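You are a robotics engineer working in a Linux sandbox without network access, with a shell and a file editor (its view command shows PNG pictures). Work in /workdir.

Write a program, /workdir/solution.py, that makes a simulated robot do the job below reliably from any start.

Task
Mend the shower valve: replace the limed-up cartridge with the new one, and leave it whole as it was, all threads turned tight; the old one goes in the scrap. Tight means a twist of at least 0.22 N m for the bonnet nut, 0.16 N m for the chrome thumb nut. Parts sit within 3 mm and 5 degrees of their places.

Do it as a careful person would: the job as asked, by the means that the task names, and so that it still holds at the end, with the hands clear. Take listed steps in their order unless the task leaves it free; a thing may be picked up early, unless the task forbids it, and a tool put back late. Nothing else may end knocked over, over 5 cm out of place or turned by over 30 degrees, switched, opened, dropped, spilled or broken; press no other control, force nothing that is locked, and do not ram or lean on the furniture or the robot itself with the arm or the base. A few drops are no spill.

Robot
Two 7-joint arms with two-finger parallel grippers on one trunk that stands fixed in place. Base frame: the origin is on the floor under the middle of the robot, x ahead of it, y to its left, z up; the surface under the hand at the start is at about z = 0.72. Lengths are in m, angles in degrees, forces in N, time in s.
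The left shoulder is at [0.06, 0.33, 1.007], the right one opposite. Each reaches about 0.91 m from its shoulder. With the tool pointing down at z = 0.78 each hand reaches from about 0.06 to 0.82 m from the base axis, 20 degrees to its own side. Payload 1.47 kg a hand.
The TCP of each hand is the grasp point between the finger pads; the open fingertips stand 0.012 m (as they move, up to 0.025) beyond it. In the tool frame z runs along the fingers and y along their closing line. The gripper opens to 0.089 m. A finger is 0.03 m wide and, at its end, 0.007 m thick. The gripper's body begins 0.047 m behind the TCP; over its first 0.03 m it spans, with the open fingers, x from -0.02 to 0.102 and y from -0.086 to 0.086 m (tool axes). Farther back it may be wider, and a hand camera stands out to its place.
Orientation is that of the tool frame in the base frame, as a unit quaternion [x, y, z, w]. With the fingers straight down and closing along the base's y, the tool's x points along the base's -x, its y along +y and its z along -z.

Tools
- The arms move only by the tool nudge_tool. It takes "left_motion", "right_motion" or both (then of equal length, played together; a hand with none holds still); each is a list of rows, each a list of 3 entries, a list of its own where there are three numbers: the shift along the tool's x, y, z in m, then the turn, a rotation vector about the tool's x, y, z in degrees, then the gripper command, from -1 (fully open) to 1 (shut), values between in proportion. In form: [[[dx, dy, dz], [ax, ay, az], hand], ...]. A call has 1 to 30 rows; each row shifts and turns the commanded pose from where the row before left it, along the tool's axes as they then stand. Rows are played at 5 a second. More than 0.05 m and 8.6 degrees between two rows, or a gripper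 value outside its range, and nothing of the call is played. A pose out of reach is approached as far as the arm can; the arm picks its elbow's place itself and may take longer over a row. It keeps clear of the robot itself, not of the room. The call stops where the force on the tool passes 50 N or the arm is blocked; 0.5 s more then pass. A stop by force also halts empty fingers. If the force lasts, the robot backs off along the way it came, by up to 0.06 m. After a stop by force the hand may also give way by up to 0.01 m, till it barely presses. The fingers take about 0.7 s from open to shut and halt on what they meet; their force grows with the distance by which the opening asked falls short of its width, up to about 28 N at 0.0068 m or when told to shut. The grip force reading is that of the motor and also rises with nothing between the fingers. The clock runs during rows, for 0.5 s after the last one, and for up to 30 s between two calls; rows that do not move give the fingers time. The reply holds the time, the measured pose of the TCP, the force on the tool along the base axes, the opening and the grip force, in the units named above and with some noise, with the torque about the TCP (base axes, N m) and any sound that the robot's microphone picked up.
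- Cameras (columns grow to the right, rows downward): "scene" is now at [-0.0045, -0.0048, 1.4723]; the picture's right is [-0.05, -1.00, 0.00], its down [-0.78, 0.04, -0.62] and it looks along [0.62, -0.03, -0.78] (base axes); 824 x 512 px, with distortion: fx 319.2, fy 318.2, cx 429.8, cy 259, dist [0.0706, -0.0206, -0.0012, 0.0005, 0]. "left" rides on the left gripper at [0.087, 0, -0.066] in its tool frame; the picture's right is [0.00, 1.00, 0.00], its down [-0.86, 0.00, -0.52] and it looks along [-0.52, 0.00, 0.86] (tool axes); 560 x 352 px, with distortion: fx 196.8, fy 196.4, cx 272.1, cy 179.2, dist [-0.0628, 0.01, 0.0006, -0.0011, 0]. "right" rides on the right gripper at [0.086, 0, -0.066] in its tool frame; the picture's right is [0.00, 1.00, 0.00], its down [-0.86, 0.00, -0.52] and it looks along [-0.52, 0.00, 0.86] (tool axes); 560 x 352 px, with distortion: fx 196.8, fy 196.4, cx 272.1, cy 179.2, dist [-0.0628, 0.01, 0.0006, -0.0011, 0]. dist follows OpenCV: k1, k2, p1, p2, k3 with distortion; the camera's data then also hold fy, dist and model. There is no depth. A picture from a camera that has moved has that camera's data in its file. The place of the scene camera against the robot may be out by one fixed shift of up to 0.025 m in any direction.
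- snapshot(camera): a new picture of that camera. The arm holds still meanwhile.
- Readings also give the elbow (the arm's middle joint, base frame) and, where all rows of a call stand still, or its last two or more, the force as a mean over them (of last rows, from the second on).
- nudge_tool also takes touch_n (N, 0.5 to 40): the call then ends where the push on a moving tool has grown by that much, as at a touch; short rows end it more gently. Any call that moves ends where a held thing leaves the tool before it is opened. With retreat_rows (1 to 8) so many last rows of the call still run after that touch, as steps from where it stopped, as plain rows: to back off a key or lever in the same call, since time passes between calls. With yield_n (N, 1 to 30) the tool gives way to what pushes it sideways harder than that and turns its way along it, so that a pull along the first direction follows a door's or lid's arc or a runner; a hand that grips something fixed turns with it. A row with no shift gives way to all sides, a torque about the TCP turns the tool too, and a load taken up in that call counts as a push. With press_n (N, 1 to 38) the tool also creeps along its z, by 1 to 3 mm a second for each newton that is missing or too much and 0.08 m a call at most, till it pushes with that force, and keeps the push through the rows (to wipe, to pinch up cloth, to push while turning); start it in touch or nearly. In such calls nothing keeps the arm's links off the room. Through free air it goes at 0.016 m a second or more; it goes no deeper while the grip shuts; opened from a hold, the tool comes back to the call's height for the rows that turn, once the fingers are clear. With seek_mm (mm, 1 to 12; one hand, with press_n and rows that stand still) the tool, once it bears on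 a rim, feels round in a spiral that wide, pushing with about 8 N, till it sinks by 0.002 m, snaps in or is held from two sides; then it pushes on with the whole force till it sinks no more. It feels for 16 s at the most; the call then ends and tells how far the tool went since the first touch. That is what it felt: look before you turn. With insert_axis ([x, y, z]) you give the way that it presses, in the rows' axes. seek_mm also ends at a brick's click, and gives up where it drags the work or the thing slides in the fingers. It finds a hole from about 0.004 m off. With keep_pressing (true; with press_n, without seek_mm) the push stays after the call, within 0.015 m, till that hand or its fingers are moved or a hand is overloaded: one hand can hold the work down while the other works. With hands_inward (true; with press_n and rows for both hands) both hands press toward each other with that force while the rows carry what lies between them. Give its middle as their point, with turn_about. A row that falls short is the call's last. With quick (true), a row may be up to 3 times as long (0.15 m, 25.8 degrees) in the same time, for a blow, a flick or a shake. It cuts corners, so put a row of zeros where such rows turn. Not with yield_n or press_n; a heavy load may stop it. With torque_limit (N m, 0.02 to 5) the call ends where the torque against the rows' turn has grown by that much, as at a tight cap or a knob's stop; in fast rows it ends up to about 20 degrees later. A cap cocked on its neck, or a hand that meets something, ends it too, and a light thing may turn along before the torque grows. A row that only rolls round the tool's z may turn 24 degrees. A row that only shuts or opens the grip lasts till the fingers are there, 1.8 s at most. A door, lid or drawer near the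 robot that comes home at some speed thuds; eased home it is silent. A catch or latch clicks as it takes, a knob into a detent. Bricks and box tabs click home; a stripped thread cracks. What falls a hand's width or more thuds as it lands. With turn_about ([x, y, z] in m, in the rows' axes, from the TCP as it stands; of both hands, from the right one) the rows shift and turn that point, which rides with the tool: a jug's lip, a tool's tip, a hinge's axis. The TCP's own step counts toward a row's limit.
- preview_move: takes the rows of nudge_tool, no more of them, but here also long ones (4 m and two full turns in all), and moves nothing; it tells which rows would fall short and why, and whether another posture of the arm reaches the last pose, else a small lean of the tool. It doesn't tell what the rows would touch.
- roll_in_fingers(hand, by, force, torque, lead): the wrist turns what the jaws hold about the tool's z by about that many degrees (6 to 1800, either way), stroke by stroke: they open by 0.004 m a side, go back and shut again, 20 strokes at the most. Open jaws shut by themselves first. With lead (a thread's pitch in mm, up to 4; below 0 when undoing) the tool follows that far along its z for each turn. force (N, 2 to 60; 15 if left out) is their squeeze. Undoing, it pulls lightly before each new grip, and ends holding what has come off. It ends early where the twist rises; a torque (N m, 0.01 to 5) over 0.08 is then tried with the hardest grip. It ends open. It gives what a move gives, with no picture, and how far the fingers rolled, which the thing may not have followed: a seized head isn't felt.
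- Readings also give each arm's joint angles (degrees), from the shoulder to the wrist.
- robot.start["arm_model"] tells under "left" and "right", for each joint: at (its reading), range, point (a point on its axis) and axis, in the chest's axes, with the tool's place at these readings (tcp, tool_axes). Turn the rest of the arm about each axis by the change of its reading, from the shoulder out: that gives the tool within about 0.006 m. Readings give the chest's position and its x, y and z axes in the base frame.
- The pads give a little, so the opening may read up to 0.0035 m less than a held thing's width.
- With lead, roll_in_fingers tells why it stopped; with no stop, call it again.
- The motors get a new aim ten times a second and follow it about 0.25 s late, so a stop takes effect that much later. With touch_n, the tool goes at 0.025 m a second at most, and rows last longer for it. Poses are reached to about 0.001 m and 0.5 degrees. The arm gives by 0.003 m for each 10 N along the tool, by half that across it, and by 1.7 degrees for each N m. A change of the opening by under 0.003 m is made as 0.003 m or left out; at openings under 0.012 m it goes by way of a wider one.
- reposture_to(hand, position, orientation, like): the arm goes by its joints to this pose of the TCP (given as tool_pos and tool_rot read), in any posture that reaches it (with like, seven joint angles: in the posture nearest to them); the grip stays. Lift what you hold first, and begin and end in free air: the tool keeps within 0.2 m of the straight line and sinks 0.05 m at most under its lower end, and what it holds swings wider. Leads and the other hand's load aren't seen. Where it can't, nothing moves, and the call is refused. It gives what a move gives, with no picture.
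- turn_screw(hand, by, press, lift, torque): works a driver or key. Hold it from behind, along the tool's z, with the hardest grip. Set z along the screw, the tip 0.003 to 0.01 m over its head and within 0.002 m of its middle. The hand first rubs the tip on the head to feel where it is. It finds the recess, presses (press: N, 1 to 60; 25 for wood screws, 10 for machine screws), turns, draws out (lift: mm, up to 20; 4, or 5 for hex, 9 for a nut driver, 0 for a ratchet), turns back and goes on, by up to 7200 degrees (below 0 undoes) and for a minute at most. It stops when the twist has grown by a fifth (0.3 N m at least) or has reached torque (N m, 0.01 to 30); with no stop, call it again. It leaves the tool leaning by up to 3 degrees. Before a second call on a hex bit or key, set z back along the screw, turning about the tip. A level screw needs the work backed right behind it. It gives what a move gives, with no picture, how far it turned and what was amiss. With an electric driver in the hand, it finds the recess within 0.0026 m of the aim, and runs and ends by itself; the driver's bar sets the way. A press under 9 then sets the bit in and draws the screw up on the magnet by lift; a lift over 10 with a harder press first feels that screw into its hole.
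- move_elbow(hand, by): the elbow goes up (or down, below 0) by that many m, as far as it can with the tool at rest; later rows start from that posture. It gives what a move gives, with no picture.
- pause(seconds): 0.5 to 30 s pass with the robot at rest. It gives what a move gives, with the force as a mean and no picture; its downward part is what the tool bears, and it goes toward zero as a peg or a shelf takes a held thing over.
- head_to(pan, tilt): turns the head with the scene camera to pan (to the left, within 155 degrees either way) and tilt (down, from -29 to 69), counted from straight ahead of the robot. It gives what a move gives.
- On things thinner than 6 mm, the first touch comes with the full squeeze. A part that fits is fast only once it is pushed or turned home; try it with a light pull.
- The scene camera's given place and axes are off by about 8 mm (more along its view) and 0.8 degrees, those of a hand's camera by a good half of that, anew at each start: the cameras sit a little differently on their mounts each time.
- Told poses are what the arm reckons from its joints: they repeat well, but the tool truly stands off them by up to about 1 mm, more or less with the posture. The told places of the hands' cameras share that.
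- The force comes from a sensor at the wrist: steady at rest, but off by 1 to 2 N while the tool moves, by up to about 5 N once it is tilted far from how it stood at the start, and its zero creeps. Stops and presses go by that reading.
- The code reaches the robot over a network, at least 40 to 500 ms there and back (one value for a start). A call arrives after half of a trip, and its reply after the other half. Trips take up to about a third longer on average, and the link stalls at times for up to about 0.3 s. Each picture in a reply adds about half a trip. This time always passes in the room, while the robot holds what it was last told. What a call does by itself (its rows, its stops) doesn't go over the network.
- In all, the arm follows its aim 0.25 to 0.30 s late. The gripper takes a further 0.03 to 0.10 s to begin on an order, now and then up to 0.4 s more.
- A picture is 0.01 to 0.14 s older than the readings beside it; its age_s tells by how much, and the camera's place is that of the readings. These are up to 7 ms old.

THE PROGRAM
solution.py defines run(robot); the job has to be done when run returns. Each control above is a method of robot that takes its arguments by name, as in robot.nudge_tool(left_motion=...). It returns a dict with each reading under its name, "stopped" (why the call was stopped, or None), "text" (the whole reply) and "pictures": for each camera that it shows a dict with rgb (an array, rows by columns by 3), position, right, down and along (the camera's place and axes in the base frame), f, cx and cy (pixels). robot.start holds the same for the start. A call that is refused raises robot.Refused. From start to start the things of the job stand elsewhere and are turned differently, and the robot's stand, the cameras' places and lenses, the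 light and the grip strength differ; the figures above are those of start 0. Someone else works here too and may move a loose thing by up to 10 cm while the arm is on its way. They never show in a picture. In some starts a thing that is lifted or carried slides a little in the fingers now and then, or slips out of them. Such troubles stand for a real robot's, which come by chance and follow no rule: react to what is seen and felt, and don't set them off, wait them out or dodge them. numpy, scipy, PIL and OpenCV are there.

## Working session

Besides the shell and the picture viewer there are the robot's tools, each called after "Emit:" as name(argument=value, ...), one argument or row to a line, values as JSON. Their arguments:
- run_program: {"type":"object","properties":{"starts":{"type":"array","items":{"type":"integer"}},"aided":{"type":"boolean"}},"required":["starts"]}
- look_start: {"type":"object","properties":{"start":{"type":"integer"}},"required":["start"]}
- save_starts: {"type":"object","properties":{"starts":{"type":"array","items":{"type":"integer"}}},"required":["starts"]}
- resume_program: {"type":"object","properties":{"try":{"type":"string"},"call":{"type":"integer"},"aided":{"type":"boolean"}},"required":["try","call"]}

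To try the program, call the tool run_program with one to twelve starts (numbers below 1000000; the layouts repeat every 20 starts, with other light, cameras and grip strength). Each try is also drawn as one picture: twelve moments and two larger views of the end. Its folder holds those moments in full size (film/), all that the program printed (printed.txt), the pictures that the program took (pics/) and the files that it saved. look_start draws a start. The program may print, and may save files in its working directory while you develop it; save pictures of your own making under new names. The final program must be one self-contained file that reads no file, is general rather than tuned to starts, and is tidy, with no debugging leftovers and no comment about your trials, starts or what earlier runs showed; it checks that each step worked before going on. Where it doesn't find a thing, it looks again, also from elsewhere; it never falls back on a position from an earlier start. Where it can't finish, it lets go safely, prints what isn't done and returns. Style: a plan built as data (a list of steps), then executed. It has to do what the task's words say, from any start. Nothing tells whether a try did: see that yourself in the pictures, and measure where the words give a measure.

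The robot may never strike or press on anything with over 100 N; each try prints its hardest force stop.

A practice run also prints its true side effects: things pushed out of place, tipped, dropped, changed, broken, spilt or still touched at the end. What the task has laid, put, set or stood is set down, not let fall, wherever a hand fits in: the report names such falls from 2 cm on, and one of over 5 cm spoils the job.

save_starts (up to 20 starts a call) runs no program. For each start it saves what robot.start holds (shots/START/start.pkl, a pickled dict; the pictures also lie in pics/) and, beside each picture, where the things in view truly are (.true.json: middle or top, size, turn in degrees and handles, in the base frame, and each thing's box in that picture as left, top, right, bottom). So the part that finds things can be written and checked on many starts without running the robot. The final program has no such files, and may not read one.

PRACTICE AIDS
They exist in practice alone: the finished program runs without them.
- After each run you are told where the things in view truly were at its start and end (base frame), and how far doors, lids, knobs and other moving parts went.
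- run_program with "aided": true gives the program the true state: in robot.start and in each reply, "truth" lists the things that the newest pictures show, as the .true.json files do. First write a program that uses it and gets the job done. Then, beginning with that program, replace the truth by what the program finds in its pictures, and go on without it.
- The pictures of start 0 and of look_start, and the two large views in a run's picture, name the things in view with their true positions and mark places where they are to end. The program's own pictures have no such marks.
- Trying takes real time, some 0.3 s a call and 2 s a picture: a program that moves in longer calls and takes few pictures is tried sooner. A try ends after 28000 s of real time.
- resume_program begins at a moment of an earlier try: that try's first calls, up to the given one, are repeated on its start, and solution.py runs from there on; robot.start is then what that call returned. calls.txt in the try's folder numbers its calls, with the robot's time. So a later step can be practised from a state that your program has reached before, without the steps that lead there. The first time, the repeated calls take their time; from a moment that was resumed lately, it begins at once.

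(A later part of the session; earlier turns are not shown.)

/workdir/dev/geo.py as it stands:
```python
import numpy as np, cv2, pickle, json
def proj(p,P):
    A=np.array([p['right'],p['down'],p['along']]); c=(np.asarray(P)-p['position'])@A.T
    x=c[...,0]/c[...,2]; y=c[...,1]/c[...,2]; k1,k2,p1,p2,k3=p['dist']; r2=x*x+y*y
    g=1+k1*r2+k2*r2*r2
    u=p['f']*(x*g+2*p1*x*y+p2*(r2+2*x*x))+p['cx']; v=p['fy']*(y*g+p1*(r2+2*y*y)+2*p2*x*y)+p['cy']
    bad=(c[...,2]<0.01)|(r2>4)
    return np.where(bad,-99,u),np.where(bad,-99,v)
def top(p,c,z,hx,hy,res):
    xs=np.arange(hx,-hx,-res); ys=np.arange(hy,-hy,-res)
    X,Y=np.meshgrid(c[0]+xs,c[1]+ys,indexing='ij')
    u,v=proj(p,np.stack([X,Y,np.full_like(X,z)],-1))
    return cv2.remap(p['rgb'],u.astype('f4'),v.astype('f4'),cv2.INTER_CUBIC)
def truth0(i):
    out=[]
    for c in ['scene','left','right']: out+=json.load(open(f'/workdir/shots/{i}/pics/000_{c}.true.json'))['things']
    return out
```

```bash
cd /workdir/dev; cat src/4_arm.py src/6_plan.py hook.py
```

```text
# ---------------------------------------------------------------- an arm

TOOL_AXES = np.diag([-1.0, 1.0, -1.0])      # of the tool's frame in the hand's, and the other way round
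CAMERA_OFFSET = 0.087                       # of the camera from the TCP, seen from above
FULL_OPENING = 0.089
WRIST_SWING = 130.0                         # how far the hand may turn either way from its middle yaw


def fingertips(gap):
    """How far the fingertips stand beyond the TCP."""
    return float(np.interp(gap, [0, 0.012, 0.024, 0.035, 0.055, 0.07, 0.089],
                           [0.024, 0.0248, 0.0249, 0.0243, 0.0218, 0.0183, 0.012]))


def hand_body(gap):
    rows = [(0, 0, 0.045, 0.04), (-0.075, 0, 0.045, 0.04)]
    for side in (1, -1):
        rows += [(0, side * (gap / 2 + 0.002), -fingertips(gap), 0.016), (0, side * (gap / 2 + 0.02), 0.01, 0.022),
                 (0, side * 0.06, 0.045, 0.03), (-0.055, side * 0.04, 0.045, 0.048)]
    return np.array(rows)


def path(start, end, turn, step):
    """Poses from start to end, turning so far about the vertical, close enough to be rows."""
    tip = Rot.from_matrix(start.turned(turn).rotation.T @ end.rotation).as_rotvec()
    shift = end.position - start.position
    count = int(max(np.linalg.norm(shift) / step, (abs(turn) + np.degrees(np.linalg.norm(tip))) / 8.0) + 0.999) or 1
    return [Pose(start.position + share * shift,
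                 rotation=start.turned(share * turn).rotation @ Rot.from_rotvec(share * tip).as_matrix())
            for share in np.linspace(0, 1, count + 1)]


class Arm:
    def __init__(self, robot, name):
        self.robot, self.name = robot, name
        self.side = 1 if name == "left" else -1
        self.shoulder = np.array([0.06, 0.33 * self.side, 1.007])
        self.mount = np.zeros(6)        # of its camera, see View
        self.valve = None               # as this arm reckons it
        self.load = None                # the part it holds
        self.held = None                # that part's pose in the hand's frame
        self.opening = FULL_OPENING
        self.reply = robot.start
        self.aim = self.pose

    def reading(self, what):
        return self.reply[f"{self.name}_{what}"]

    @property
    def pose(self):
        return Pose(self.reading("tool_pos"), rotation=Rot.from_quat(self.reading("tool_rot")).as_matrix() @ TOOL_AXES)

    @property
    def gap(self):
        return self.reading("finger_gap")

    @property
    def twist(self):
        """The torque against a clockwise turn, as seen from above."""
        return self.reading("wrist_torque")[2]

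    @property
    def underside(self):
        """The height of the held part's underside."""
        return (self.pose @ self.held).z

    def look(self):
        return View(self.robot.snapshot(camera=self.name)["pictures"][self.name], self.mount)

    def off_middle(self, pose):
        """How far a pose's yaw lies from the one at which the wrist's last joint is about centred."""
        return wrap(pose.yaw - 180 * self.side - 0.8 * bearing(pose.position - self.shoulder))

    def wound(self):
        """The same for the present pose, counting past half a turn."""
        joint = self.side * self.reading("joint angles")[6]
        return joint + wrap(self.off_middle(self.aim) - joint)

    def turn_to(self, start, wound, end):
        """The turn from one yaw to another that keeps the wrist within its range."""
        rough = self.off_middle(end) - wound
        return rough + wrap(end.yaw - start.yaw - rough)

    def overreach(self, pose):
        """How far a pose lies beyond the arm's reach, seen from above."""
        wrist = pose.point([0, 0, 0.247])
        span = np.sqrt(max(0.64 ** 2 - (wrist[2] - self.shoulder[2]) ** 2, 0.0)) + 0.076
        return apart(wrist, self.shoulder) - span

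    def drawn_in(self, pose):
        inward = -heading(bearing(pose.position - self.shoulder))
        return pose.moved_to(pose.position + inward * max(self.overreach(pose) + 0.01, 0.0))

    def body(self, pose, gap=None):
        """The hand at a pose and what it holds, as hanging cylinders, with room for a slide in the fingers."""
        rows = posts(hand_body(self.gap if gap is None else gap), pose)
        if self.load:
            rows = np.vstack([rows, posts([(x, y, -0.01, r) for x, y, _, r in self.load.body], pose @ self.held)])
        return rows

    def play(self, steps, **options):
        """Plays (shift, turn) steps, given in the hand's frame; tells whether all were played."""
        command = 1 - 2 * self.opening / FULL_OPENING
        rows = [[(TOOL_AXES @ shift).tolist(), (TOOL_AXES @ turn).tolist(), command] for shift, turn in steps]
        for first in range(0, len(rows), 30):
            self.reply = self.robot.nudge_tool(**{f"{self.name}_motion": rows[first:first + 30]}, **options)
            if self.reply["stopped"] or "out of reach" in self.reply["text"] or "press_n" in options:
                self.aim = self.pose
                return False
        return True

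    def follow(self, poses, **options):
        self.aim = poses[-1]
        steps = [a.inverse() @ b for a, b in zip(poses, poses[1:])]
        return self.play([(s.position, Rot.from_matrix(s.rotation).as_rotvec(degrees=True)) for s in steps], **options)

    def move(self, pose, step=0.02, **options):
        """Goes straight to a pose, turning the short way; tells whether it got there."""
        return self.follow(path(self.aim, pose, wrap(pose.yaw - self.aim.yaw), step), **options)

    def rest(self, rows=1, **options):
        self.play([(np.zeros(3), np.zeros(3))] * rows, **options)

    def settle(self, pose, within=0.0008):
        """Goes to a nearby pose and corrects what the readings say is left."""
        self.move(pose)
        for allowed in (within, within, within + 0.0002):
            shift = self.pose.position - pose.position
            turn = Rot.from_matrix(self.pose.rotation @ pose.rotation.T).as_rotvec()
            crooked = np.degrees(np.linalg.norm(turn)) > 0.45
            if np.linalg.norm(shift) < allowed and not crooked:
                break
            self.aim = Pose(pose.position + 0.7 * shift,
                            rotation=Rot.from_rotvec(0.7 * crooked * turn).as_matrix() @ pose.rotation)
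            self.move(pose)

    def feel(self, z, force=3.0, step=0.0015):
        """Goes straight up or down to a height; tells whether it met something on the way."""
        return not self.move(self.aim.at_height(z), step, touch_n=force)

    def jaws(self, opening):
        self.opening = min(opening, FULL_OPENING)
        self.rest()

    def roll(self, **options):
        """Rolls what lies between the jaws; gives how far, and why it stopped."""
        self.reply = self.robot.roll_in_fingers(hand=self.name, **options)
        self.aim = self.pose
        self.opening = 0.0 if self.reading("gripper_force") > 5 else self.gap
        rolled = re.search(r"fingers rolled: (-?[\d.]+)", self.reply["text"])
        why = re.search(r"stopped: (.*)", self.reply["text"])
        return abs(float(rolled.group(1))) if rolled else 0.0, why.group(1) if why else ""


# ---------------------------------------------------------------- the plan

PLAN = [
    ("find the valve", Bench.survey),
    ("measure it with the right hand", Bench.gauge, "right"),
    ("measure it with the left hand", Bench.gauge, "left"),
    ("take off the handle", Bench.take_off, HANDLE),
    ("take off the stop ring", Bench.take_off, RING),
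    ("undo the left thumb nut", Bench.take_off, LEFT_NUT),
    ("undo the right thumb nut", Bench.take_off, RIGHT_NUT),
    ("take off the face plate", Bench.take_off, PLATE),
    ("undo the bonnet nut", Bench.take_off, BONNET),
    ("put the old cartridge in the scrap", Bench.scrap, OLD_CARTRIDGE),
    ("fit the new cartridge", Bench.fit, NEW_CARTRIDGE),
    ("screw on the bonnet nut", Bench.fit, BONNET),
    ("fit the face plate", Bench.fit, PLATE),
    ("screw on the right thumb nut", Bench.fit, RIGHT_NUT),
    ("screw on the left thumb nut", Bench.fit, LEFT_NUT),
    ("fit the stop ring", Bench.fit, RING),
    ("fit the handle", Bench.fit, HANDLE),
    ("take the hands clear", Bench.clear_hands),
]


def carry_out(bench, words, action, *arguments):
    for _ in range(ATTEMPTS):
        try:
            if bench.lost:
                bench.recover()
            return action(bench, *arguments)
        except (Setback, bench.robot.Refused) as setback:
            print(f"{words}: {setback}")
            bench.back_off()
    raise Trouble(f"{ATTEMPTS} attempts failed")


def run(robot):
    bench = Bench(robot)
    for number, step in enumerate(PLAN):
        try:
            carry_out(bench, *step)
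        except Trouble as trouble:
            bench.give_up()
            print(f"Stopped: {trouble}. Not done: {'; '.join(words for words, *_ in PLAN[number:])}.")
            return
    print("The valve is mended.")


# ================================================================ development only
import pickle, time, traceback, sys as _sys
_log = open('trace.txt', 'w')
def note(text):
    _log.write('      * %s\n' % text); _log.flush()

class Spy:
    def __init__(s, robot):
        s.r = robot; s.start = robot.start; s.Refused = robot.Refused; s.n = 0; s.last = robot.start; s.seen = {}; s.rel = None
    def __getattr__(s, name):
        def call(**k):
            s.n += 1
            who = [f.name for f in traceback.extract_stack()[:-1] if f.name not in ('play', 'follow', '<module>', 'run', '_run', 'carry_out', 'carry', 'rest', 'move', 'look')][-3:]
            drop = globals().get('DROPS', {}).get(getattr(s, 'step', None))
            if drop and name == 'nudge_tool' and s.bench.working and s.bench.working.load and drop[0] in who:
                arm = s.bench.working; key = arm.name + '_motion'; rows = k[key]; del DROPS[s.step]
                rng = np.random.default_rng(int(abs(s.start['left_tool_pos'][0] * 1e4 + s.start['right_tool_pos'][1] * 1e5)) + s.n)
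                at = min(int(rng.uniform(*drop[1:]) * len(rows)), len(rows) - 1)
                wide = 1 - 2 * (arm.load.width + 0.006) / FULL_OPENING
                rows = rows[:at] + [[a, b, wide] for a, b, _ in rows[at:at + 3]]
                s.r.nudge_tool(**{key: rows + [[[0, 0, 0], [0, 0, 0], wide]]}); note('DROP %s at row %d of %d' % (arm.load.name, at, len(k[key])))
                r = s.r.nudge_tool(**{key: [[[0, 0, 0], [0, 0, 0], 1]]}); r['stopped'] = 'the held thing left the tool'
                fake = r
            else: fake = None
            try: r = fake or getattr(s.r, name)(**k)
            except s.r.Refused as e:
                note('REFUSED %s %s' % (name, e)); raise
            if name == 'snapshot':
                d = dict(r['pictures'][k['camera']]); b = s.bench; arm = b.arms.get(k['camera'])
                d['rgb'] = cv2.imencode('.png', d['rgb'])[1]
                d.update(truth=r.get('truth'), who=who, step=s.step, readings={a: v for a, v in s.last.items() if a != 'pictures'})
                if arm: d.update(mount=arm.mount, table=arm.valve and arm.valve.z, held=arm.load and (arm.load.name, arm.held.position, arm.held.rotation))
                pickle.dump(d, open('p%03d.pkl' % s.n, 'wb'))
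                _log.write('%d snap %s %s\n' % (s.n, k['camera'], '>'.join(who)))
            else:
                s.last = r
                h = k.get('hand') or ('left' if 'left_motion' in k else 'right')
                R = Rot.from_quat(r[h + '_tool_rot']).as_matrix() @ TOOL_AXES
                e = Rot.from_matrix(R).as_euler('xyz', degrees=True)
                extra = [x for x in r['text'].split('\n') if not x.startswith(('left_', 'right_', 'chest', 'head pan', 'time_s')) and 'joints allow' not in x and x.strip()]
                extra = ' | '.join(extra).replace("; the commanded pose now lies on the row's line, as far along as the tool got", '').replace('the force on the tool changed by as much as was asked', 'touch')
                _log.write('%d t%.0f %s %s p %.4f %.4f %.4f e %.1f %.1f %.1f F %.1f %.1f %.1f Tz %.2f g %.4f %.0f j7 %.0f %s\n' % (
                    s.n, r['time_s'], h[0], '>'.join(who), *r[h + '_tool_pos'], *e, *r[h + '_wrist_force'], r[h + '_wrist_torque'][2], r[h + '_finger_gap'], r[h + '_gripper_force'], r[h + '_joint angles'][6], extra[:300]))
            for t in r.get('truth') or []:
                c = np.array(t.get('centre', t.get('top'))); key = t['name']
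                old = s.seen.setdefault(key, [])
                if not any(np.abs(c - o[0]).max() < 0.0015 and abs(wrap(t['yaw'] - o[1])) < 3 and abs((t.get('tilt') or 0) - o[2]) < 2 for o in old):
                    old.append((c, t['yaw'], t.get('tilt') or 0)); del old[:-(3 if 'thumb' in key else 1)]
                    if s.n > 1: _log.write('        T %s %.3f %.3f %.3f y%.0f t%s\n' % (key, *c, t['yaw'], t.get('tilt')))
            _log.flush()
            return r
        return call

_run, _carry_out, _init, _locate = run, carry_out, Bench.__init__, Bench.locate
def carry_out(bench, words, *a):
    bench.robot.step = words; _log.write('== %s\n' % words)
    if words == globals().get('STOP_AT'): raise SystemExit
    return _carry_out(bench, words, *a)
def _i(self, robot):
    _init(self, robot); robot.bench = self
Bench.__init__ = _i
def _l(self, arm, part):
    p = _locate(self, arm, part); note('located %s %.4f %.4f yaw %.1f' % (part.name, *p.position[:2], p.yaw)); return p
Bench.locate = _l
_print = print
def print(*a):
    note('PRINT ' + ' '.join(map(str, a))); _print(*a)
def run(robot):
    spy = Spy(robot); t = time.process_time()
    try: _run(spy)
    except SystemExit: pass
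    except Exception: print(traceback.format_exc())
    for a in spy.bench.arms.values():
        if a.valve: note('valve %s %s %.2f mount %s' % (a.name, a.valve.position.round(4), a.valve.yaw, a.mount.round(4)))
    note('cpu %.0f' % (time.process_time() - t))
```

```bash
cd /workdir/dev; cat src/5_job.py | head -420
```

```text
# ---------------------------------------------------------------- the work

class Bench:
    """The two arms, and what is known of where things are."""

    def __init__(self, robot):
        self.robot = robot
        self.arms = {name: Arm(robot, name) for name in ("left", "right")}
        self.working = None             # the arm that is over the table
        self.valve = None
        self.tray = None
        self.clutter = np.zeros((0, 4)) # the leaflet, and spots that turned out not to be free
        self.fitted = set(AS_FOUND)     # the parts on the valve
        self.loose = {}                 # the poses of the parts that stand about
        self.lost = None                # a part that has slipped from the fingers, and where

    # ------------------------------------------------------------ getting about

    def seat(self, part):
        return (self.arms[part.hand].valve or self.valve) @ Pose(part.seat)

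    def obstacles(self, but=None):
        rows = [self.clutter, posts(VALVE_BODY, self.valve)]
        rows += [posts(TRAY_BODY, self.tray)] if self.tray else []
        rows += [posts(part.body, self.seat(part)) for part in self.fitted if part is not but]
        rows += [posts(part.body, pose) for part, pose in self.loose.items() if part is not but]
        return np.vstack(rows)

    def awkwardness(self, arm, pose, gap=None, but=None):
        """Zero for a hand pose that is well within reach and clear of things, else more."""
        room = room_between(arm.body(pose, gap), self.obstacles(but))
        return (max(0.02 - room, 0) * 100 + max(arm.overreach(pose), 0) * 200
                + max(abs(arm.off_middle(pose)) - WRIST_SWING, 0) / 10)

    def travel(self, arm, goal):
        """Goes to a pose over whatever stands in between; a load is kept as low as that allows."""
        start, step = arm.aim, 0.025 if arm.load else 0.035
        turn = arm.turn_to(start, arm.wound(), goal)
        standing = np.vstack([self.obstacles(), [*self.valve.raised(0.015).position, np.inf]])
        lowest = -np.inf if arm.load else max(start.z, goal.z)
        routes = []
        for corner in (start.position / 2 + goal.position / 2, (start.position[0], goal.position[1], goal.z),
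                       (goal.position[0], start.position[1], goal.z)):
            middle = start.turned(turn / 2).moved_to(corner)
            across = path(start, middle, turn / 2, step) + path(middle, goal, turn / 2, step)[1:]
            for _ in range(2):
                needed = np.array([max(pose.z + rise_to_clear(arm.body(pose), standing, 0.02), lowest) for pose in across])
                heights = np.minimum(np.maximum.accumulate(needed), np.maximum.accumulate(needed[::-1])[::-1])
                heights = maximum_filter1d(np.maximum(heights, np.minimum(start.z, goal.z)), 3)
                across = [arm.drawn_in(pose.at_height(z)) for pose, z in zip(across, heights)]
            length = sum(apart(a.position, b.position) for a, b in zip(across, across[1:]))
            routes.append((length + heights.max() + heights.mean(), across))
        stops = [start] + min(routes, key=lambda route: route[0])[1] + [goal]
        poses = [start]
        for a, b in zip(stops, stops[1:]):
            poses += path(a, b, wrap(b.yaw - a.yaw), 0.02 if apart(a.position, b.position) < 0.01 else 0.036)[1:]
        arrived = arm.follow(poses)
        self.check_hold(arm)
        if not arrived and np.linalg.norm(arm.pose.position - goal.position) > 0.02:
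            raise Setback(f"the {arm.name} arm was stopped on its way")

    def withdraw(self, arm):
        """Takes a hand up and to its own side, out of the other's way and the head camera's."""
        pose = Pose([0.33, 0.42 * arm.side, 1.05], 120 * arm.side)
        if self.valve:
            self.travel(arm, pose)
        else:
            arm.follow(path(arm.aim, pose, arm.turn_to(arm.aim, arm.wound(), pose), 0.035))

    def use(self, hand):
        arm = self.arms[hand]
        if self.working not in (None, arm):
            self.withdraw(self.working)
        self.working = arm
        return arm

    # ------------------------------------------------------------ looking

    def survey(self):
        """Finds the valve, the tray, the leaflet and the new cartridge with the head camera."""
        for arm in self.arms.values():
            self.withdraw(arm)
        for pan, tilt in ((0, 52), (0, 40), (0, 64), (25, 52), (-25, 52)):
            self.robot.head_to(pan=pan, tilt=tilt)
            view = View(self.robot.snapshot(camera="scene")["pictures"]["scene"])
            face = find_arcs(view, (0.5, 0.0), TABLE_HEIGHT + FACE_HEIGHT, 0.4, 0.003)
            if face:
                break
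        else:
            raise Trouble("the valve was not found")
        self.valve = face.at_height(TABLE_HEIGHT)
        self.clutter = find_leaflet(view, self.valve)
        tray = find_tray(view, self.valve.position, self.valve.z, 0.7)
        self.tray = tray and tray[0]
        cartridge = find_blue(view, self.valve, 0.7)
        if cartridge:
            self.loose[NEW_CARTRIDGE] = cartridge

    def correct_survey(self, valve):
        """Moves all that the head camera saw by as much as it had the valve wrong."""
        shift = valve.position - self.valve.position
        self.valve = valve
        self.clutter = self.clutter + [*shift, 0]
        self.tray = self.tray and self.tray.moved_to(self.tray.position + shift)
        self.loose = {part: pose.moved_to(pose.position + shift) for part, pose in self.loose.items()}

    def gauge(self, hand):
        """Measures the valve's pose, and the camera's mounting, as one arm reckons them."""
        arm = self.use(hand)
        views = []
        for yaw, offset, height in ((90, 0.04, 0.30), (60, 0.087, 0.23), (90, 0, 0.19), (180, 0.07, 0.19),
                                    (270, 0, 0.19)):
            yaw *= arm.side
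            self.travel(arm, Pose(self.valve.position + offset * heading(yaw) + (0, 0, height), yaw))
            view = arm.look()
            face = find_arcs(view, self.valve.position, self.valve.z + FACE_HEIGHT, 0.03 if views else 0.1)
            if face and not views and not any(other.valve for other in self.arms.values()):
                self.correct_survey(face.at_height(self.valve.z))
            views.append((view, face))
        valve, _ = fit_valve(views, self.valve)

        arm.jaws(0.0)
        above = HANDLE.seat[2] + HANDLE.height + fingertips(0.0)
        self.travel(arm, Pose(valve.point([0, 0, above + 0.02]), 180 * arm.side))
        if not arm.feel(valve.z + above - 0.02, force=2.5, step=0.001):
            raise Setback("the handle was not felt where the pictures show it")
        table = arm.pose.z - above
        arm.move(arm.aim.raised(0.02))
        arm.valve, arm.mount = fit_valve(views, self.valve, table)
        self.correct_survey(arm.valve)

    def viewpoint(self, arm, spot, radius, height, yaw):
        """A hand pose, with about that yaw, from which the camera looks down on a spot."""
        options = []
        for turn in (0, 30, -30, 60, -60, 90, -90, 135, -135, 180):
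            for extra in (0.0, 0.03, 0.06, 0.1):
                offset = (CAMERA_OFFSET - 0.5 * radius) * heading(yaw + turn)
                pose = arm.drawn_in(Pose(spot + offset + (0, 0, height + extra), yaw + turn))
                missed = apart(pose.position, spot + offset)
                options.append((self.awkwardness(arm, pose) + abs(turn) / 300 + 5 * extra + 30 * missed, pose))
        return min(options, key=lambda option: option[0])[1]

    def look_for(self, arm, part, guess, reach, extra=0.0, turn=0.0):
        height = max(0.09, part.height + 0.04, 2.2 * part.radius) + extra
        guess = guess.at_height(arm.valve.z)
        yaw = self.best_grip(arm, part, guess).yaw + turn
        self.travel(arm, self.viewpoint(arm, guess.position, part.radius, height, yaw))
        return recognise(arm.look(), part, guess, reach, self.taken(part) + [(self.valve.position, 0.08)])[0]

    def taken(self, but):
        """The places and radii of the other loose parts."""
        return [(pose.position, 0.8 * part.body[0][3]) for part, pose in self.loose.items() if part is not but]

    def locate(self, arm, part):
        """Finds a loose part: where it was last seen, then around there, then all over that side."""
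        last = self.loose.get(part) or self.valve @ Pose([*part.aside, 0])
        searches = [(last, 0.14, 0.0, 0), (last, 0.18, 0.05, 100), (last, 0.18, 0.05, -100)]
        searches += [(self.valve @ Pose([x, y * arm.side, 0]), 0.15, 0.08, 0)
                     for y in (0.2, 0.35, 0.5, 0.0) for x in (-0.08, 0.1, 0.25)]
        for guess, reach, extra, turn in searches:
            pose = self.look_for(arm, part, guess, reach, extra, turn)
            for _ in range(3):
                if pose is None:
                    break
                askew = abs(wrap(pose.yaw - guess.yaw)) if part is HANDLE else 0
                self.loose[part] = pose
                if apart(pose.position, guess.position) < 0.012 and askew < 10 and not extra:
                    return pose
                guess, extra = pose, 0.0
                pose = self.look_for(arm, part, guess, 0.14)
        self.loose.pop(part, None)
        raise Trouble(f"the {part.name} was not found standing on the table")

    # ------------------------------------------------------------ holding

    def best_grip(self, arm, part, pose):
        """The hand pose for gripping a part that suits both its place and its seat."""
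        def cost(grip):
            places = [pose] if part.thread else [pose, self.seat(part)]
            return sum(self.awkwardness(arm, place @ grip, part.width + 0.016, part) * weight
                       + abs(arm.off_middle(place @ grip) + 60 * arm.side) / 1000
                       for place, weight in zip(places, (1.0, 0.3)))

        return pose @ min((Pose([0, 0, part.hold], yaw) for yaw in part.grips), key=cost)

    def grip(self, arm, part, pose):
        hand = self.best_grip(arm, part, pose)
        arm.jaws(part.width + 0.016)
        above = part.height - part.hold + fingertips(arm.gap)
        self.travel(arm, hand.raised(above + 0.025))
        if arm.feel(hand.z + 0.001, force=4.0, step=0.004):
            raise Setback(f"the fingers met something on their way down to the {part.name}")
        arm.settle(hand)
        arm.jaws(0.0)
        if abs(arm.gap - part.width) > 0.003:
            raise Setback(f"the fingers did not close on the {part.name}")
        self.note_hold(arm, part, pose)

    def note_hold(self, arm, part, pose):
        """Notes a part's pose in the jaws, which have centred it between them."""
        held = arm.pose.inverse() @ pose
        yaw = 90 * round(held.yaw / 90) if part.width < 0.02 else held.yaw
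        arm.load, arm.held = part, Pose([held.position[0], 0, held.position[2]], yaw)
        self.loose.pop(part, None)

    def check_hold(self, arm):
        part = arm.load
        if part and arm.gap < part.width - 0.004:
            self.lost, arm.load = (part, arm.pose @ arm.held), None
            self.fitted.discard(part)
            raise Setback(f"the {part.name} slipped out of the fingers")

    def check_slide(self, arm):
        """Sees with the hand's camera how far the held part has slid down or tipped in the fingers."""
        self.check_hold(arm)
        part, held = arm.load, find_in_hand(arm.look(), arm.load, arm.pose, arm.held)
        if held is None:
            raise Setback(f"the {part.name} does not sit square in the fingers")
        note(f"held {held.position.round(4)} pitch {np.degrees(held.rotation[0, 2]):.1f}")
        arm.held = held

    def release(self, arm):
        """Opens the jaws and rises till the fingers are clear of the part."""
        part, arm.load = arm.load, None
        arm.jaws(part.width + 0.014)
        arm.move(arm.aim.raised(part.height + arm.held.z + fingertips(arm.gap) + 0.01), 0.01)

    def set_down(self, arm, pose):
        """Stands the held part on a level surface."""
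        part, hand = arm.load, pose @ arm.held.inverse()
        self.travel(arm, hand.raised(0.045))
        lowest = pose.z + part.hold - 0.012
        touched = arm.feel(hand.z + 0.012, force=3.0, step=0.004) or arm.feel(lowest, force=2.0, step=0.001)
        self.check_hold(arm)
        if arm.underside > pose.z + 0.004:
            self.check_slide(arm)
        if arm.underside > pose.z + 0.004 or not touched:
            self.clutter = np.vstack([self.clutter, posts(part.body, pose)])
            raise Setback(f"the {part.name} did not come to stand where it should")
        self.loose[part] = Pose([*(arm.pose @ arm.held).position[:2], pose.z], (arm.pose @ arm.held).yaw)
        self.release(arm)

    def put_aside(self, arm):
        """Stands the held part on a free spot of the table."""
        part, standing, options = arm.load, self.obstacles(), []
        for x in np.arange(-0.1, 0.13, 0.02):
            for y in np.arange(0.18, 0.56, 0.02) * arm.side:
                pose = arm.valve @ Pose([x, y, 0])
                feet = posts([(a, b, 0, r) for a, b, _, r in part.body], pose)
                near_edge = max(-0.11 - (x - part.radius), 0)
                cost = 100 * (max(0.035 - room_between(feet, standing), 0) + near_edge) + 3 * apart((x, y), part.aside)
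                options.append((cost, pose))
        options = [(cost + self.awkwardness(arm, pose.turned(turn) @ arm.held.inverse()) + abs(turn) / 1000,
                    pose.turned(turn))
                   for cost, pose in sorted(options, key=lambda option: option[0])[:20] for turn in range(-180, 180, 30)]
        self.set_down(arm, min(options, key=lambda option: option[0])[1])

    # ------------------------------------------------------------ threads and seats

    def unscrew(self, arm, part):
        thread, turned = part.thread, 0.0
        hand = self.seat(part).raised(part.hold)
        while turned < 3 * 360 * thread.length / (thread.pitch / 1000):
            rolled, why = arm.roll(by=-1800, force=30, lead=-thread.pitch)
            turned += max(rolled, 90)
            if "come off" in why and abs(arm.gap - part.width) < 0.003:
                arm.jaws(0.0)
                self.note_hold(arm, part, Pose(self.seat(part).raised(thread.length).position, arm.pose.yaw))
                return
            arm.jaws(part.width + 0.012)
            risen = min(turned / 360 * thread.pitch / 1000, thread.length)
            arm.settle(Pose(hand.raised(risen).position, arm.aim.yaw))
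        raise Setback(f"the {part.name} did not come off its thread")

    def screw_down(self, arm, part):
        thread, turned = part.thread, 0.0
        hand = self.seat(part).raised(part.hold)
        arm.load = None
        self.fitted.add(part)
        if arm.held.z < -part.hold - 0.002:
            arm.jaws(part.width + 0.012)
            arm.settle(Pose(hand.raised(thread.length).position, arm.aim.yaw))
        while True:
            rolled, why = arm.roll(by=1800, force=30, lead=thread.pitch, torque=thread.tight + 0.05)
            turned += max(rolled, 90)
            arm.jaws(part.width + 0.012)
            left = 0.0 if "twist" in why else max(thread.length - turned / 360 * thread.pitch / 1000, 0)
            arm.settle(Pose(hand.raised(left).position, arm.aim.yaw))
            if "twist" in why:
                return
            if turned > 2 * 360 * thread.length / (thread.pitch / 1000):
                raise Setback(f"the {part.name} did not catch on its thread")

    def tighten(self, arm, part):
        """Turns a nut on in small steps, in a full grip, till the wrist at rest bears enough twist."""
        hand, still = self.seat(part).raised(part.hold), (np.zeros(3), np.zeros(3))
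        for margin in (0.07, 0.05, 0.03):
            arm.move(Pose(hand.position, arm.aim.yaw - np.clip(arm.wound(), -170, 170) / 2))
            arm.settle(Pose(hand.position, arm.aim.yaw))
            wanted, borne = arm.twist + part.thread.tight + margin, 0
            arm.jaws(0.0)
            for _ in range(25):
                arm.play([(np.zeros(3), np.array([0, 0, -2.0])), still])
                borne += arm.twist >= wanted
                if borne == 3:
                    break
            arm.aim = arm.pose
            arm.jaws(part.width + 0.012)
            if borne == 3:
                return
        raise Setback(f"the {part.name} did not come tight")

    def insert(self, arm, part):
        """Lowers the held part onto its seat or its thread, feeling for the way if it catches."""
        seat = self.seat(part).raised(part.thread.length if part.thread else 0.0)
        if part.thread:
            seat = seat.turned(arm.aim.yaw - arm.wound() + arm.held.yaw - seat.yaw)
        entry, lowest = seat.at_height(self.valve.z + part.entry + 0.005), seat.z + part.hold - 0.004

        def seated():
            self.check_hold(arm)
            return arm.underside < seat.z + 0.002

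        self.travel(arm, entry.raised(0.025) @ arm.held.inverse())
        for turn in (0, 3, -3):
            self.check_slide(arm)
            arm.settle(entry.turned(turn) @ arm.held.inverse(), 0.0005)
            arm.feel(lowest, force=4.0, step=0.0015)
            if not seated():
                self.check_slide(arm)
            if not seated():
                arm.rest(5, press_n=8, seek_mm=3)
            if not seated():
                arm.feel(lowest, force=6.0, step=0.0015)
            if seated():
                return
            arm.feel(arm.aim.z + entry.z - arm.underside, force=15.0, step=0.003)
        raise Setback(f"the {part.name} would not go onto its seat")

    def standing_proud(self, arm, part):
        """Presses lightly on a fitted part's top; gives how far above its place that is."""
        gap = 0.55 * part.width if part.width > 0.02 else 0.0
        top = Pose(self.seat(part).raised(part.height + fingertips(gap)).position, arm.aim.yaw)
        arm.move(arm.aim.at_height(top.z + 0.018), 0.01)
        arm.jaws(gap)
        arm.move(top.raised(0.018))
        arm.feel(top.z - 0.006, force=4.0, step=0.0015)
        proud = arm.pose.z - top.z
        arm.move(top.raised(0.02), 0.01)
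        return proud

    # ------------------------------------------------------------ the steps

    def lift_off(self, arm, part):
        self.grip(arm, part, self.seat(part))
        if part.thread:
            arm.load = None
            self.unscrew(arm, part)
        clear = arm.aim.z + self.valve.z + part.entry + 0.01 - arm.underside
        if arm.feel(clear, force=12.0 if part.thread else 35.0, step=0.005):
            raise Setback(f"the {part.name} did not come free")
        self.fitted.discard(part)
        self.check_hold(arm)

    def take_off(self, part):
        """Takes a part off the valve and stands it on the table."""
        arm = self.use(part.hand)
        if part in self.fitted:
            self.lift_off(arm, part)
        if arm.load:
            self.put_aside(arm)

    def scrap(self, part):
        """Takes a part off the valve and stands it in the tray."""
        arm = self.use(part.hand)
        if part in self.fitted:
            self.lift_off(arm, part)
        if not arm.load:
            self.grip(arm, part, self.locate(arm, part))
        for _ in range(4):
            guess = self.tray or self.valve @ Pose([0.1, 0.35, 0])
            self.travel(arm, self.viewpoint(arm, guess.position, 0.08, 0.24, 240))
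            found = find_tray(arm.look(), guess.position, arm.valve.z, 0.3)
            if found:
                self.tray, whole = found
                if whole:
                    break
        else:
            raise Setback("the scrap tray was not found")
        poses = [Pose(self.tray.position + (0, 0, TRAY_FLOOR), yaw) for yaw in range(0, 360, 30)]
        self.set_down(arm, min(poses, key=lambda pose: self.awkwardness(arm, pose.raised(0.06) @ arm.held.inverse())
                               + abs(wrap(pose.yaw - arm.held.yaw - arm.aim.yaw)) / 1000))

    def fit(self, part):
        """Puts a part from the table onto the valve; a nut is turned tight."""
        arm = self.use(part.hand)
        if arm.load:
            self.put_aside(arm)
        if part in self.fitted:
            self.take_off(part)
        self.grip(arm, part, self.locate(arm, part))
        self.insert(arm, part)
        if part.thread:
            self.screw_down(arm, part)
            self.tighten(arm, part)
        else:
            self.fitted.add(part)
            self.release(arm)
        proud = self.standing_proud(arm, part)
        note(f"proud {proud * 1000:.1f}")
        if abs(proud) > 0.002:
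            raise Setback(f"the {part.name} is {proud * 1000:.0f} mm off its height")
        if part is HANDLE:
            seat = self.seat(part)
            self.travel(arm, self.viewpoint(arm, seat.position, part.radius, 0.11, arm.aim.yaw))
            pose = recognise(arm.look(), part, seat, 0.01)[0]
            note(f"handle yaw {pose and pose.yaw - seat.yaw}")
            if pose is None or abs(wrap(pose.yaw - seat.yaw)) > 3.5:
                raise Setback("the handle does not point as it did")
```

```bash
cd /workdir/dev; sed -n 420,480p src/5_job.py; cat ld.py; cat x_drop.py; ls; ls ../runs ../
```

```text
                raise Setback("the handle does not point as it did")

    def clear_hands(self):
        if self.working:
            self.withdraw(self.working)
            self.working = None

    # ------------------------------------------------------------ when things go wrong

    def recover(self):
        """Finds the part that slipped from the fingers; unless it is back on its seat, puts it aside."""
        part, last = self.lost
        arm, seat = self.use(part.hand), self.seat(part)
        resting = seat.raised(part.thread.length) if part.thread else seat
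        taken = self.taken(part) + [(self.seat(nut).position, 0.01) for nut in {LEFT_NUT, RIGHT_NUT} & self.fitted]
        floors = [0.0, BOARD_HEIGHT] + [FACE_HEIGHT] * (PLATE in self.fitted)
        for yaw in (120, 210, 60, 270):
            spot = last.at_height(arm.valve.z)
            self.travel(arm, self.viewpoint(arm, spot.position, 0.08, 0.19, yaw * arm.side))
            view = arm.look()
            sightings = [recognise(view, part, spot.raised(floor), 0.2, taken) for floor in floors]
            sightings += [recognise(view, part, pose, 0.01) for pose in (resting, seat.at_height(spot.z + part.entry))]
            note(f"recover {[(p and p.position.round(3), round(s, 2)) for p, s in sightings]}")
            pose, score = max(sightings, key=lambda sighting: sighting[1])
            if score > 0.35:
                break
        else:
            raise Trouble(f"the {part.name} was not found upright after it slipped")
        if apart(pose.position, seat.position) < 0.005 and pose.z == resting.z:
            self.fitted.add(part)
        elif pose.z == spot.z:
            self.loose[part] = pose
        else:
            self.grip(arm, part, pose)
        self.lost = None
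        if arm.load:
            self.put_aside(arm)

    def back_off(self):
        """After a setback: an empty hand opens if it is shut on something, and the hand rises."""
        arm = self.working
        if arm is None:
            return
        if not arm.load and arm.reading("gripper_force") > 5:
            arm.jaws(arm.gap + 0.014)
        arm.feel(arm.aim.z + 0.04, force=20.0, step=0.005)

    def give_up(self):
        """Stands what is held on the table and takes the hands clear."""
        arm = self.working
        for _ in range(2):
            try:
                if arm and arm.load:
                    self.put_aside(arm)
                self.clear_hands()
                return
            except (Setback, self.robot.Refused):
                self.back_off()

import glob,pickle,time,sys,os,json
for _f in sorted(glob.glob('/workdir/dev/src/[0-9]_*.py')): exec(compile(open(_f).read(),_f,'exec'))
from geo import truth0
NOTES=[]
def note(t): NOTES.append(t)
def L(run,n,m=np.zeros(6)): return View(pickle.load(open(f'/workdir/runs/{run}/{n}.pkl','rb')),m)
def crop(v,o,c=None,half=45,S=5):
    px=v.project(o[:,:3]); c=px.mean(0) if c is None else c
    M=np.array([[S,0,(half-c[0])*S],[0,S,(half-c[1])*S]],float)
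    im=cv2.warpAffine(np.ascontiguousarray(v.picture['rgb']),M,(int(2*half*S),int(2*half*S)),flags=cv2.INTER_CUBIC)
    for q in (px-c+half)*S: cv2.circle(im,(int(round(q[0])),int(round(q[1]))),1,(0,255,0),-1)
    return im
def save(T,cols,name='a'):
    while len(T)%cols: T.append(T[0]*0)
    cv2.imwrite(f'/workdir/pics/{name}.png',np.vstack([np.hstack(T[k:k+cols]) for k in range(0,len(T),cols)])[:,:,::-1])
ST=[1,2,3,4,5,6,7,8,9,10,13,14]
def P(run,n):
    d=pickle.load(open(f'/workdir/runs/{run}/p{int(n):03d}.pkl','rb')); d['rgb']=cv2.imdecode(d['rgb'],1)
    v=View(d,d.get('mount',np.zeros(6))); v.d=d; v.n=int(n); v.run=run; return v
def snaps(run,who):
    return [int(l.split()[0]) for l in open(f'/workdir/runs/{run}/trace.txt') if ' snap ' in l and l.strip().endswith(who)]
PARTS={p.name:p for p in AS_FOUND+(NEW_CARTRIDGE,)}
TN={'handle':'shower handle','left thumb nut':'chrome thumb nut','right thumb nut':'chrome thumb nut','old cartridge':'limed-up cartridge'}
def hand_of(v,h):
    r=v.d['readings']; return Pose(r[h+'_tool_pos'],rotation=Rot.from_quat(r[h+'_tool_rot']).as_matrix()@TOOL_AXES)
def truth_of(v,part,near):
    T=[t for t in v.d['truth'] or [] if t['name']==TN.get(part.name,part.name)]
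    if not T: return None
    t=min(T,key=lambda t:np.linalg.norm(np.array(t['centre'])-near)); yaw=t['yaw']+90
    off=0.02 if part is HANDLE else 0.002 if 'cartridge' in part.name else 0
    p=Pose(np.array(t['centre'])+off*heading(yaw)-(0,0,part.height/2),yaw); p.tilt=t.get('tilt'); return p
def part_of(v): return [p for n,p in PARTS.items() if v.d['step'].endswith(n)][0]
DROPS={w:('travel',0.0,0.75) for w,*_ in PLAN[3:11]}
def _scrap(self,part):
    arm=self.use(part.hand)
    if part in self.fitted: self.lift_off(arm,part)
    if arm.load: self.put_aside(arm)
def _fit(self,part):
    if 'fit the new cartridge' in DROPS: Bench.fit(self,part)
def _end(self):
    self.clear_hands()
    self.robot.snapshot(camera='scene')
    for t in self.robot.r.snapshot(camera='scene')['truth']:
        c=np.array(t.get('centre',t.get('top')))-self.valve.position
        note('END %s %.3f %.3f %.3f y%.0f t%s'%(t['name'],*c,t['yaw'],t.get('tilt')))
PLAN[9]=(PLAN[9][0],_scrap,OLD_CARTRIDGE); PLAN[10]=(PLAN[10][0],_fit,NEW_CARTRIDGE); PLAN[11:]=[('end',_end)]
def _giveup(self): _end(self)
Bench.give_up=_giveup
_ch=Bench.check_hold
def _c(self,arm):
    part=arm.load
    try: _ch(self,arm)
    except Setback: self.loose.pop(part,None); raise
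Bench.check_hold=_c
build.sh
e1.py
e10.py
e11.py
e2.py
e3.py
e4.py
e5.py
e6.py
e7.py
e8.py
e9.py
geo.py
head.py
hook.py
ld.py
lib0.py
mont.py
p1_geom.py
p2_view.py
src
src_v1
t_c1.py
t_c2.py
t_cal.py
t_dims.py
t_g.py
t_g2.py
t_g3.py
t_h.py
t_h2.py
t_ih.py
t_ih2.py
t_ih3.py
t_ih4.py
t_j7.py
t_l.py
t_ov.py
t_r1.py
t_route.py
t_s2.py
t_slid.py
t_sub.py
t_tr.py
t_v.py
x_drop.py
x_tight.py
../:
dev
pics
runs
shots
solution.py
start0

../runs:
002_start4
003_start4
004_start0
005_start0
006_start0
007_start0
008_start0
009_start0
010_start0
011_start0
012_start0
013_start1
013_start10
013_start13
013_start14
013_start2
013_start3
013_start4
013_start5
013_start6
013_start7
013_start8
013_start9
014_start0
015_start20
015_start21
015_start22
015_start23
015_start24
015_start25
015_start26
015_start27
015_start28
015_start29
015_start30
015_start31
016_start20
017_start20
018_start32
018_start33
018_start34
018_start35
018_start36
018_start37
018_start38
018_start39
019_start32
019_start33
019_start34
019_start35
019_start36
019_start37
019_start38
019_start39
019_start43
019_start44
019_start47
019_start51
```

```bash
cd /workdir/runs; for r in 013_* 015_* 019_*; do grep -H "PRINT" $r/trace.txt | grep -v "is mended"; done; echo; for r in 015_* 019_*; do grep -H -n "left the tool" $r/trace.txt | cut -c1-260; done
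```

```text
015_start21/trace.txt:      * PRINT screw on the bonnet nut: the bonnet nut slid in the fingers
015_start21/trace.txt:      * PRINT screw on the bonnet nut: the bonnet nut slid in the fingers
015_start22/trace.txt:      * PRINT fit the handle: the handle slid in the fingers
015_start23/trace.txt:      * PRINT put the old cartridge in the scrap: the old cartridge did not come to stand where it should
015_start23/trace.txt:      * PRINT fit the new cartridge: the new cartridge slid in the fingers
015_start23/trace.txt:      * PRINT fit the new cartridge: the new cartridge would not go onto its seat
015_start24/trace.txt:      * PRINT measure it with the left hand: the face plate's edges were not clear
015_start24/trace.txt:      * PRINT fit the new cartridge: the new cartridge slid in the fingers
015_start24/trace.txt:      * PRINT fit the new cartridge: the new cartridge slipped out of the fingers
015_start24/trace.txt:      * PRINT fit the new cartridge: the new cartridge slid in the fingers
015_start24/trace.txt:      * PRINT fit the handle: the handle slid in the fingers
015_start25/trace.txt:      * PRINT screw on the left thumb nut: the fingers did not close on the left thumb nut
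015_start26/trace.txt:      * PRINT measure it with the left hand: the face plate's edges were not clear
015_start26/trace.txt:      * PRINT fit the new cartridge: the new cartridge slid in the fingers
015_start26/trace.txt:      * PRINT screw on the bonnet nut: the bonnet nut slid in the fingers
015_start27/trace.txt:      * PRINT measure it with the right hand: the face plate's edges were not clear
015_start27/trace.txt:      * PRINT take off the handle: the handle did not come to stand where it should
015_start27/trace.txt:      * PRINT fit the handle: the handle slid in the fingers
015_start27/trace.txt:      * PRINT fit the handle: the handle slid in the fingers
015_start27/trace.txt:      * PRINT fit the handle: the handle slid in the fingers
015_start31/trace.txt:      * PRINT fit the new cartridge: the new cartridge would not go onto its seat
015_start31/trace.txt:      * PRINT screw on the right thumb nut: the right thumb nut slid in the fingers
015_start31/trace.txt:      * PRINT screw on the right thumb nut: the right thumb nut slid in the fingers
019_start33/trace.txt:      * PRINT screw on the left thumb nut: the left thumb nut slipped out of the fingers
019_start33/trace.txt:      * PRINT Stopped: the left thumb nut was not found upright after it slipped. Not done: screw on the left thumb nut; fit the stop ring; fit the handle; take the hands clear.
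019_start34/trace.txt:      * PRINT measure it with the left hand: the face plate's edges were not clear
019_start36/trace.txt:      * PRINT take off the face plate: the face plate did not come free
019_start36/trace.txt:      * PRINT undo the bonnet nut: the bonnet nut did not come free
019_start36/trace.txt:      * PRINT screw on the left thumb nut: the fingers did not close on the left thumb nut
019_start47/trace.txt:      * PRINT measure it with the left hand: the face plate's edges were not clear
019_start47/trace.txt:      * PRINT take off the face plate: the face plate did not come free
019_start47/trace.txt:      * PRINT screw on the bonnet nut: the bonnet nut slipped out of the fingers

015_start24/trace.txt:282:229 t926 r _run_code>fit>travel p 0.3443 -0.2370 0.9370 e -0.0 -0.2 -89.0 F -0.5 0.3 -0.3 Tz 0.02 g 0.0000 21 j7 -73 heard: thud | stopped in row 10 (right hand): the held thing left the tool; the commanded pose is now the measured on
019_start33/trace.txt:380:286 t1297 l fit>insert>travel p 0.3944 0.3894 0.8071 e -0.3 -0.3 152.1 F 0.4 0.1 -0.5 Tz -0.01 g 0.0000 23 j7 17 stopped in row 9 (left hand): the held thing left the tool; the commanded pose is now the measured one
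019_start36/trace.txt:147:111 t586 l take_off>lift_off>feel p 0.4756 -0.0006 0.8565 e -0.2 0.0 90.2 F 0.3 -0.8 -0.6 Tz -0.01 g 0.0100 24 j7 -60 stopped in row 5 (left hand): the held thing left the tool; the commanded pose is now the measured one
019_start36/trace.txt:177:135 t734 l take_off>lift_off>feel p 0.4749 -0.0008 0.8539 e 0.1 0.3 -29.7 F 0.3 -1.5 -1.0 Tz 0.01 g 0.0137 25 j7 175 stopped in row 7 (left hand): the held thing left the tool; the commanded pose is now the measured one
019_start47/trace.txt:164:125 t634 l take_off>lift_off>feel p 0.5253 -0.0999 0.8700 e -0.2 0.0 90.1 F -0.7 -0.3 0.1 Tz 0.00 g 0.0108 3 j7 -53 stopped in row 8 (left hand): the held thing left the tool; the commanded pose is now the measured one
019_start47/trace.txt:272:206 t929 l fit>insert>travel p 0.5596 0.3847 0.8043 e -0.0 0.1 142.1 F -0.3 0.1 0.1 Tz -0.01 g 0.0000 15 j7 -61 stopped in row 5 (left hand): the held thing left the tool; the commanded pose is now the measured onegrep: 013_start1/trace.txt: No such file or directory
grep: 013_start10/trace.txt: No such file or directory
grep: 013_start13/trace.txt: No such file or directory
grep: 013_start14/trace.txt: No such file or directory
grep: 013_start2/trace.txt: No such file or directory
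grep: 013_start3/trace.txt: No such file or directory
grep: 013_start4/trace.txt: No such file or directory
grep: 013_start5/trace.txt: No such file or directory
grep: 013_start6/trace.txt: No such file or directory
grep: 013_start7/trace.txt: No such file or directory
grep: 013_start8/trace.txt: No such file or directory
grep: 013_start9/trace.txt: No such file or directory
```

```bash
cd /workdir/runs; for r in 018_*; do echo $r; grep -E "DROP|END" $r/trace.txt | cut -c1-100; done
```

```text
018_start32
      * DROP handle at row 11 of 20
      * DROP stop ring at row 3 of 21
      * DROP left thumb nut at row 8 of 19
      * DROP right thumb nut at row 13 of 30
      * DROP face plate at row 4 of 17
      * DROP bonnet nut at row 8 of 23
      * DROP old cartridge at row 0 of 14
      * DROP new cartridge at row 11 of 24
      * END new cartridge 0.135 -0.222 0.018 y-174 t90
      * END face plate -0.036 0.172 0.035 y-69 t18
      * END shower handle -0.019 0.406 0.015 y-73 t0
      * END bonnet nut -0.020 0.251 0.021 y144 t164
      * END chrome thumb nut -0.001 0.377 0.007 y-92 t0
      * END chrome thumb nut 0.053 0.111 0.031 y-96 t90
      * END limed-up cartridge -0.002 -0.000 0.086 y-90 t0
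      * END scrap 0.160 0.360 0.004 y-90 tNone
      * END scrap tray 0.160 0.360 0.015 y-90 t0
018_start33
      * DROP handle at row 12 of 19
      * DROP stop ring at row 13 of 21
      * DROP left thumb nut at row 3 of 19
      * DROP right thumb nut at row 14 of 30
      * DROP face plate at row 12 of 18
      * DROP bonnet nut at row 1 of 23
      * DROP old cartridge at row 8 of 14
      * DROP new cartridge at row 0 of 30
018_start34
      * DROP handle at row 9 of 21
      * DROP stop ring at row 6 of 22
      * DROP left thumb nut at row 4 of 19
      * DROP right thumb nut at row 20 of 30
      * DROP face plate at row 9 of 17
      * DROP bonnet nut at row 4 of 23
      * DROP old cartridge at row 6 of 14
      * DROP new cartridge at row 4 of 22
      * END new cartridge -0.016 -0.176 0.016 y98 t90
      * END face plate -0.013 0.242 0.021 y-90 t8
      * END shower handle 0.095 0.214 0.017 y-82 t90
      * END bonnet nut 0.113 0.300 0.030 y-170 t46
      * END chrome thumb nut -0.007 0.202 0.007 y57 t180
      * END chrome thumb nut -0.073 -0.266 0.011 y-5 t48
      * END limed-up cartridge 0.063 0.240 0.026 y6 t97
      * END scrap 0.172 0.372 0.004 y-89 tNone
018_start35
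      * DROP handle at row 10 of 21
      * DROP stop ring at row 12 of 21
      * DROP left thumb nut at row 5 of 19
      * DROP right thumb nut at row 10 of 19
      * DROP face plate at row 0 of 17
      * END new cartridge 0.020 -0.270 0.049 y-170 t0
      * END face plate 0.000 -0.001 0.093 y-90 t0
      * END stop ring 0.036 0.354 0.004 y-39 t0
      * END shower handle 0.004 0.252 0.016 y-158 t90
      * END chrome thumb nut -0.131 0.220 0.006 y105 t180
      * END chrome thumb nut -0.003 -0.152 0.013 y43 t125
      * END limed-up cartridge -0.003 0.000 0.085 y-90 t0
      * END scrap 0.159 0.360 0.003 y-90 tNone
      * END scrap tray 0.159 0.360 0.014 y-90 t0
018_start36
      * DROP handle at row 6 of 19
      * DROP stop ring at row 5 of 21
      * DROP left thumb nut at row 3 of 19
      * DROP right thumb nut at row 11 of 19
      * DROP face plate at row 4 of 17
      * DROP bonnet nut at row 11 of 23
      * DROP old cartridge at row 7 of 14
      * DROP new cartridge at row 0 of 16
      * END new cartridge 0.127 -0.245 0.050 y-75 t0
      * END face plate -0.011 0.169 0.038 y-97 t20
      * END stop ring 0.233 0.093 0.005 y152 t0
      * END shower handle 0.017 0.259 0.015 y-76 t0
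      * END bonnet nut -0.002 0.338 0.015 y-132 t180
      * END chrome thumb nut 0.294 -0.116 -0.707 y148 t90
      * END chrome thumb nut 0.033 -0.203 0.007 y-62 t180
      * END limed-up cartridge 0.050 0.236 0.021 y49 t107
      * END scrap 0.160 0.361 0.004 y-90 tNone
      * END scrap tray 0.160 0.361 0.015 y-90 t0
018_start37
      * DROP handle at row 0 of 21
      * END new cartridge 0.104 -0.412 0.050 y-142 t0
      * END face plate 0.000 0.000 0.094 y-90 t0
      * END shower handle -0.019 -0.002 0.130 y-88 t0
      * END chrome thumb nut 0.000 0.060 0.094 y-90 t0
      * END chrome thumb nut 0.000 -0.060 0.094 y-90 t0
      * END scrap 0.160 0.360 0.004 y-90 tNone
018_start38
      * DROP handle at row 4 of 22
      * DROP stop ring at row 0 of 21
      * DROP left thumb nut at row 7 of 19
      * DROP right thumb nut at row 9 of 19
      * DROP face plate at row 6 of 17
      * DROP bonnet nut at row 3 of 23
      * DROP old cartridge at row 0 of 14
      * DROP new cartridge at row 5 of 18
      * END new cartridge 0.151 -0.338 0.019 y-140 t90
      * END face plate -0.012 0.181 0.034 y-90 t18
      * END stop ring -0.048 0.303 0.005 y-157 t0
      * END shower handle 0.029 0.281 0.015 y40 t0
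      * END bonnet nut -0.002 0.059 0.056 y-36 t10
      * END chrome thumb nut -0.647 0.372 -0.713 y-143 t180
      * END chrome thumb nut 0.010 -0.169 0.007 y-6 t0
      * END limed-up cartridge 0.109 -0.056 0.017 y11 t90
      * END scrap 0.160 0.360 0.004 y-90 tNone
018_start39
      * DROP handle at row 0 of 21
      * END new cartridge 0.115 -0.227 0.049 y-157 t0
      * END face plate 0.000 0.000 0.093 y-90 t0
      * END shower handle -0.019 -0.002 0.129 y-88 t0
      * END chrome thumb nut 0.000 0.060 0.093 y-90 t0
      * END chrome thumb nut 0.000 -0.060 0.093 y-90 t0
      * END scrap 0.160 0.360 0.003 y-90 tNone
      * END scrap tray 0.160 0.360 0.014 y-90 t0
```

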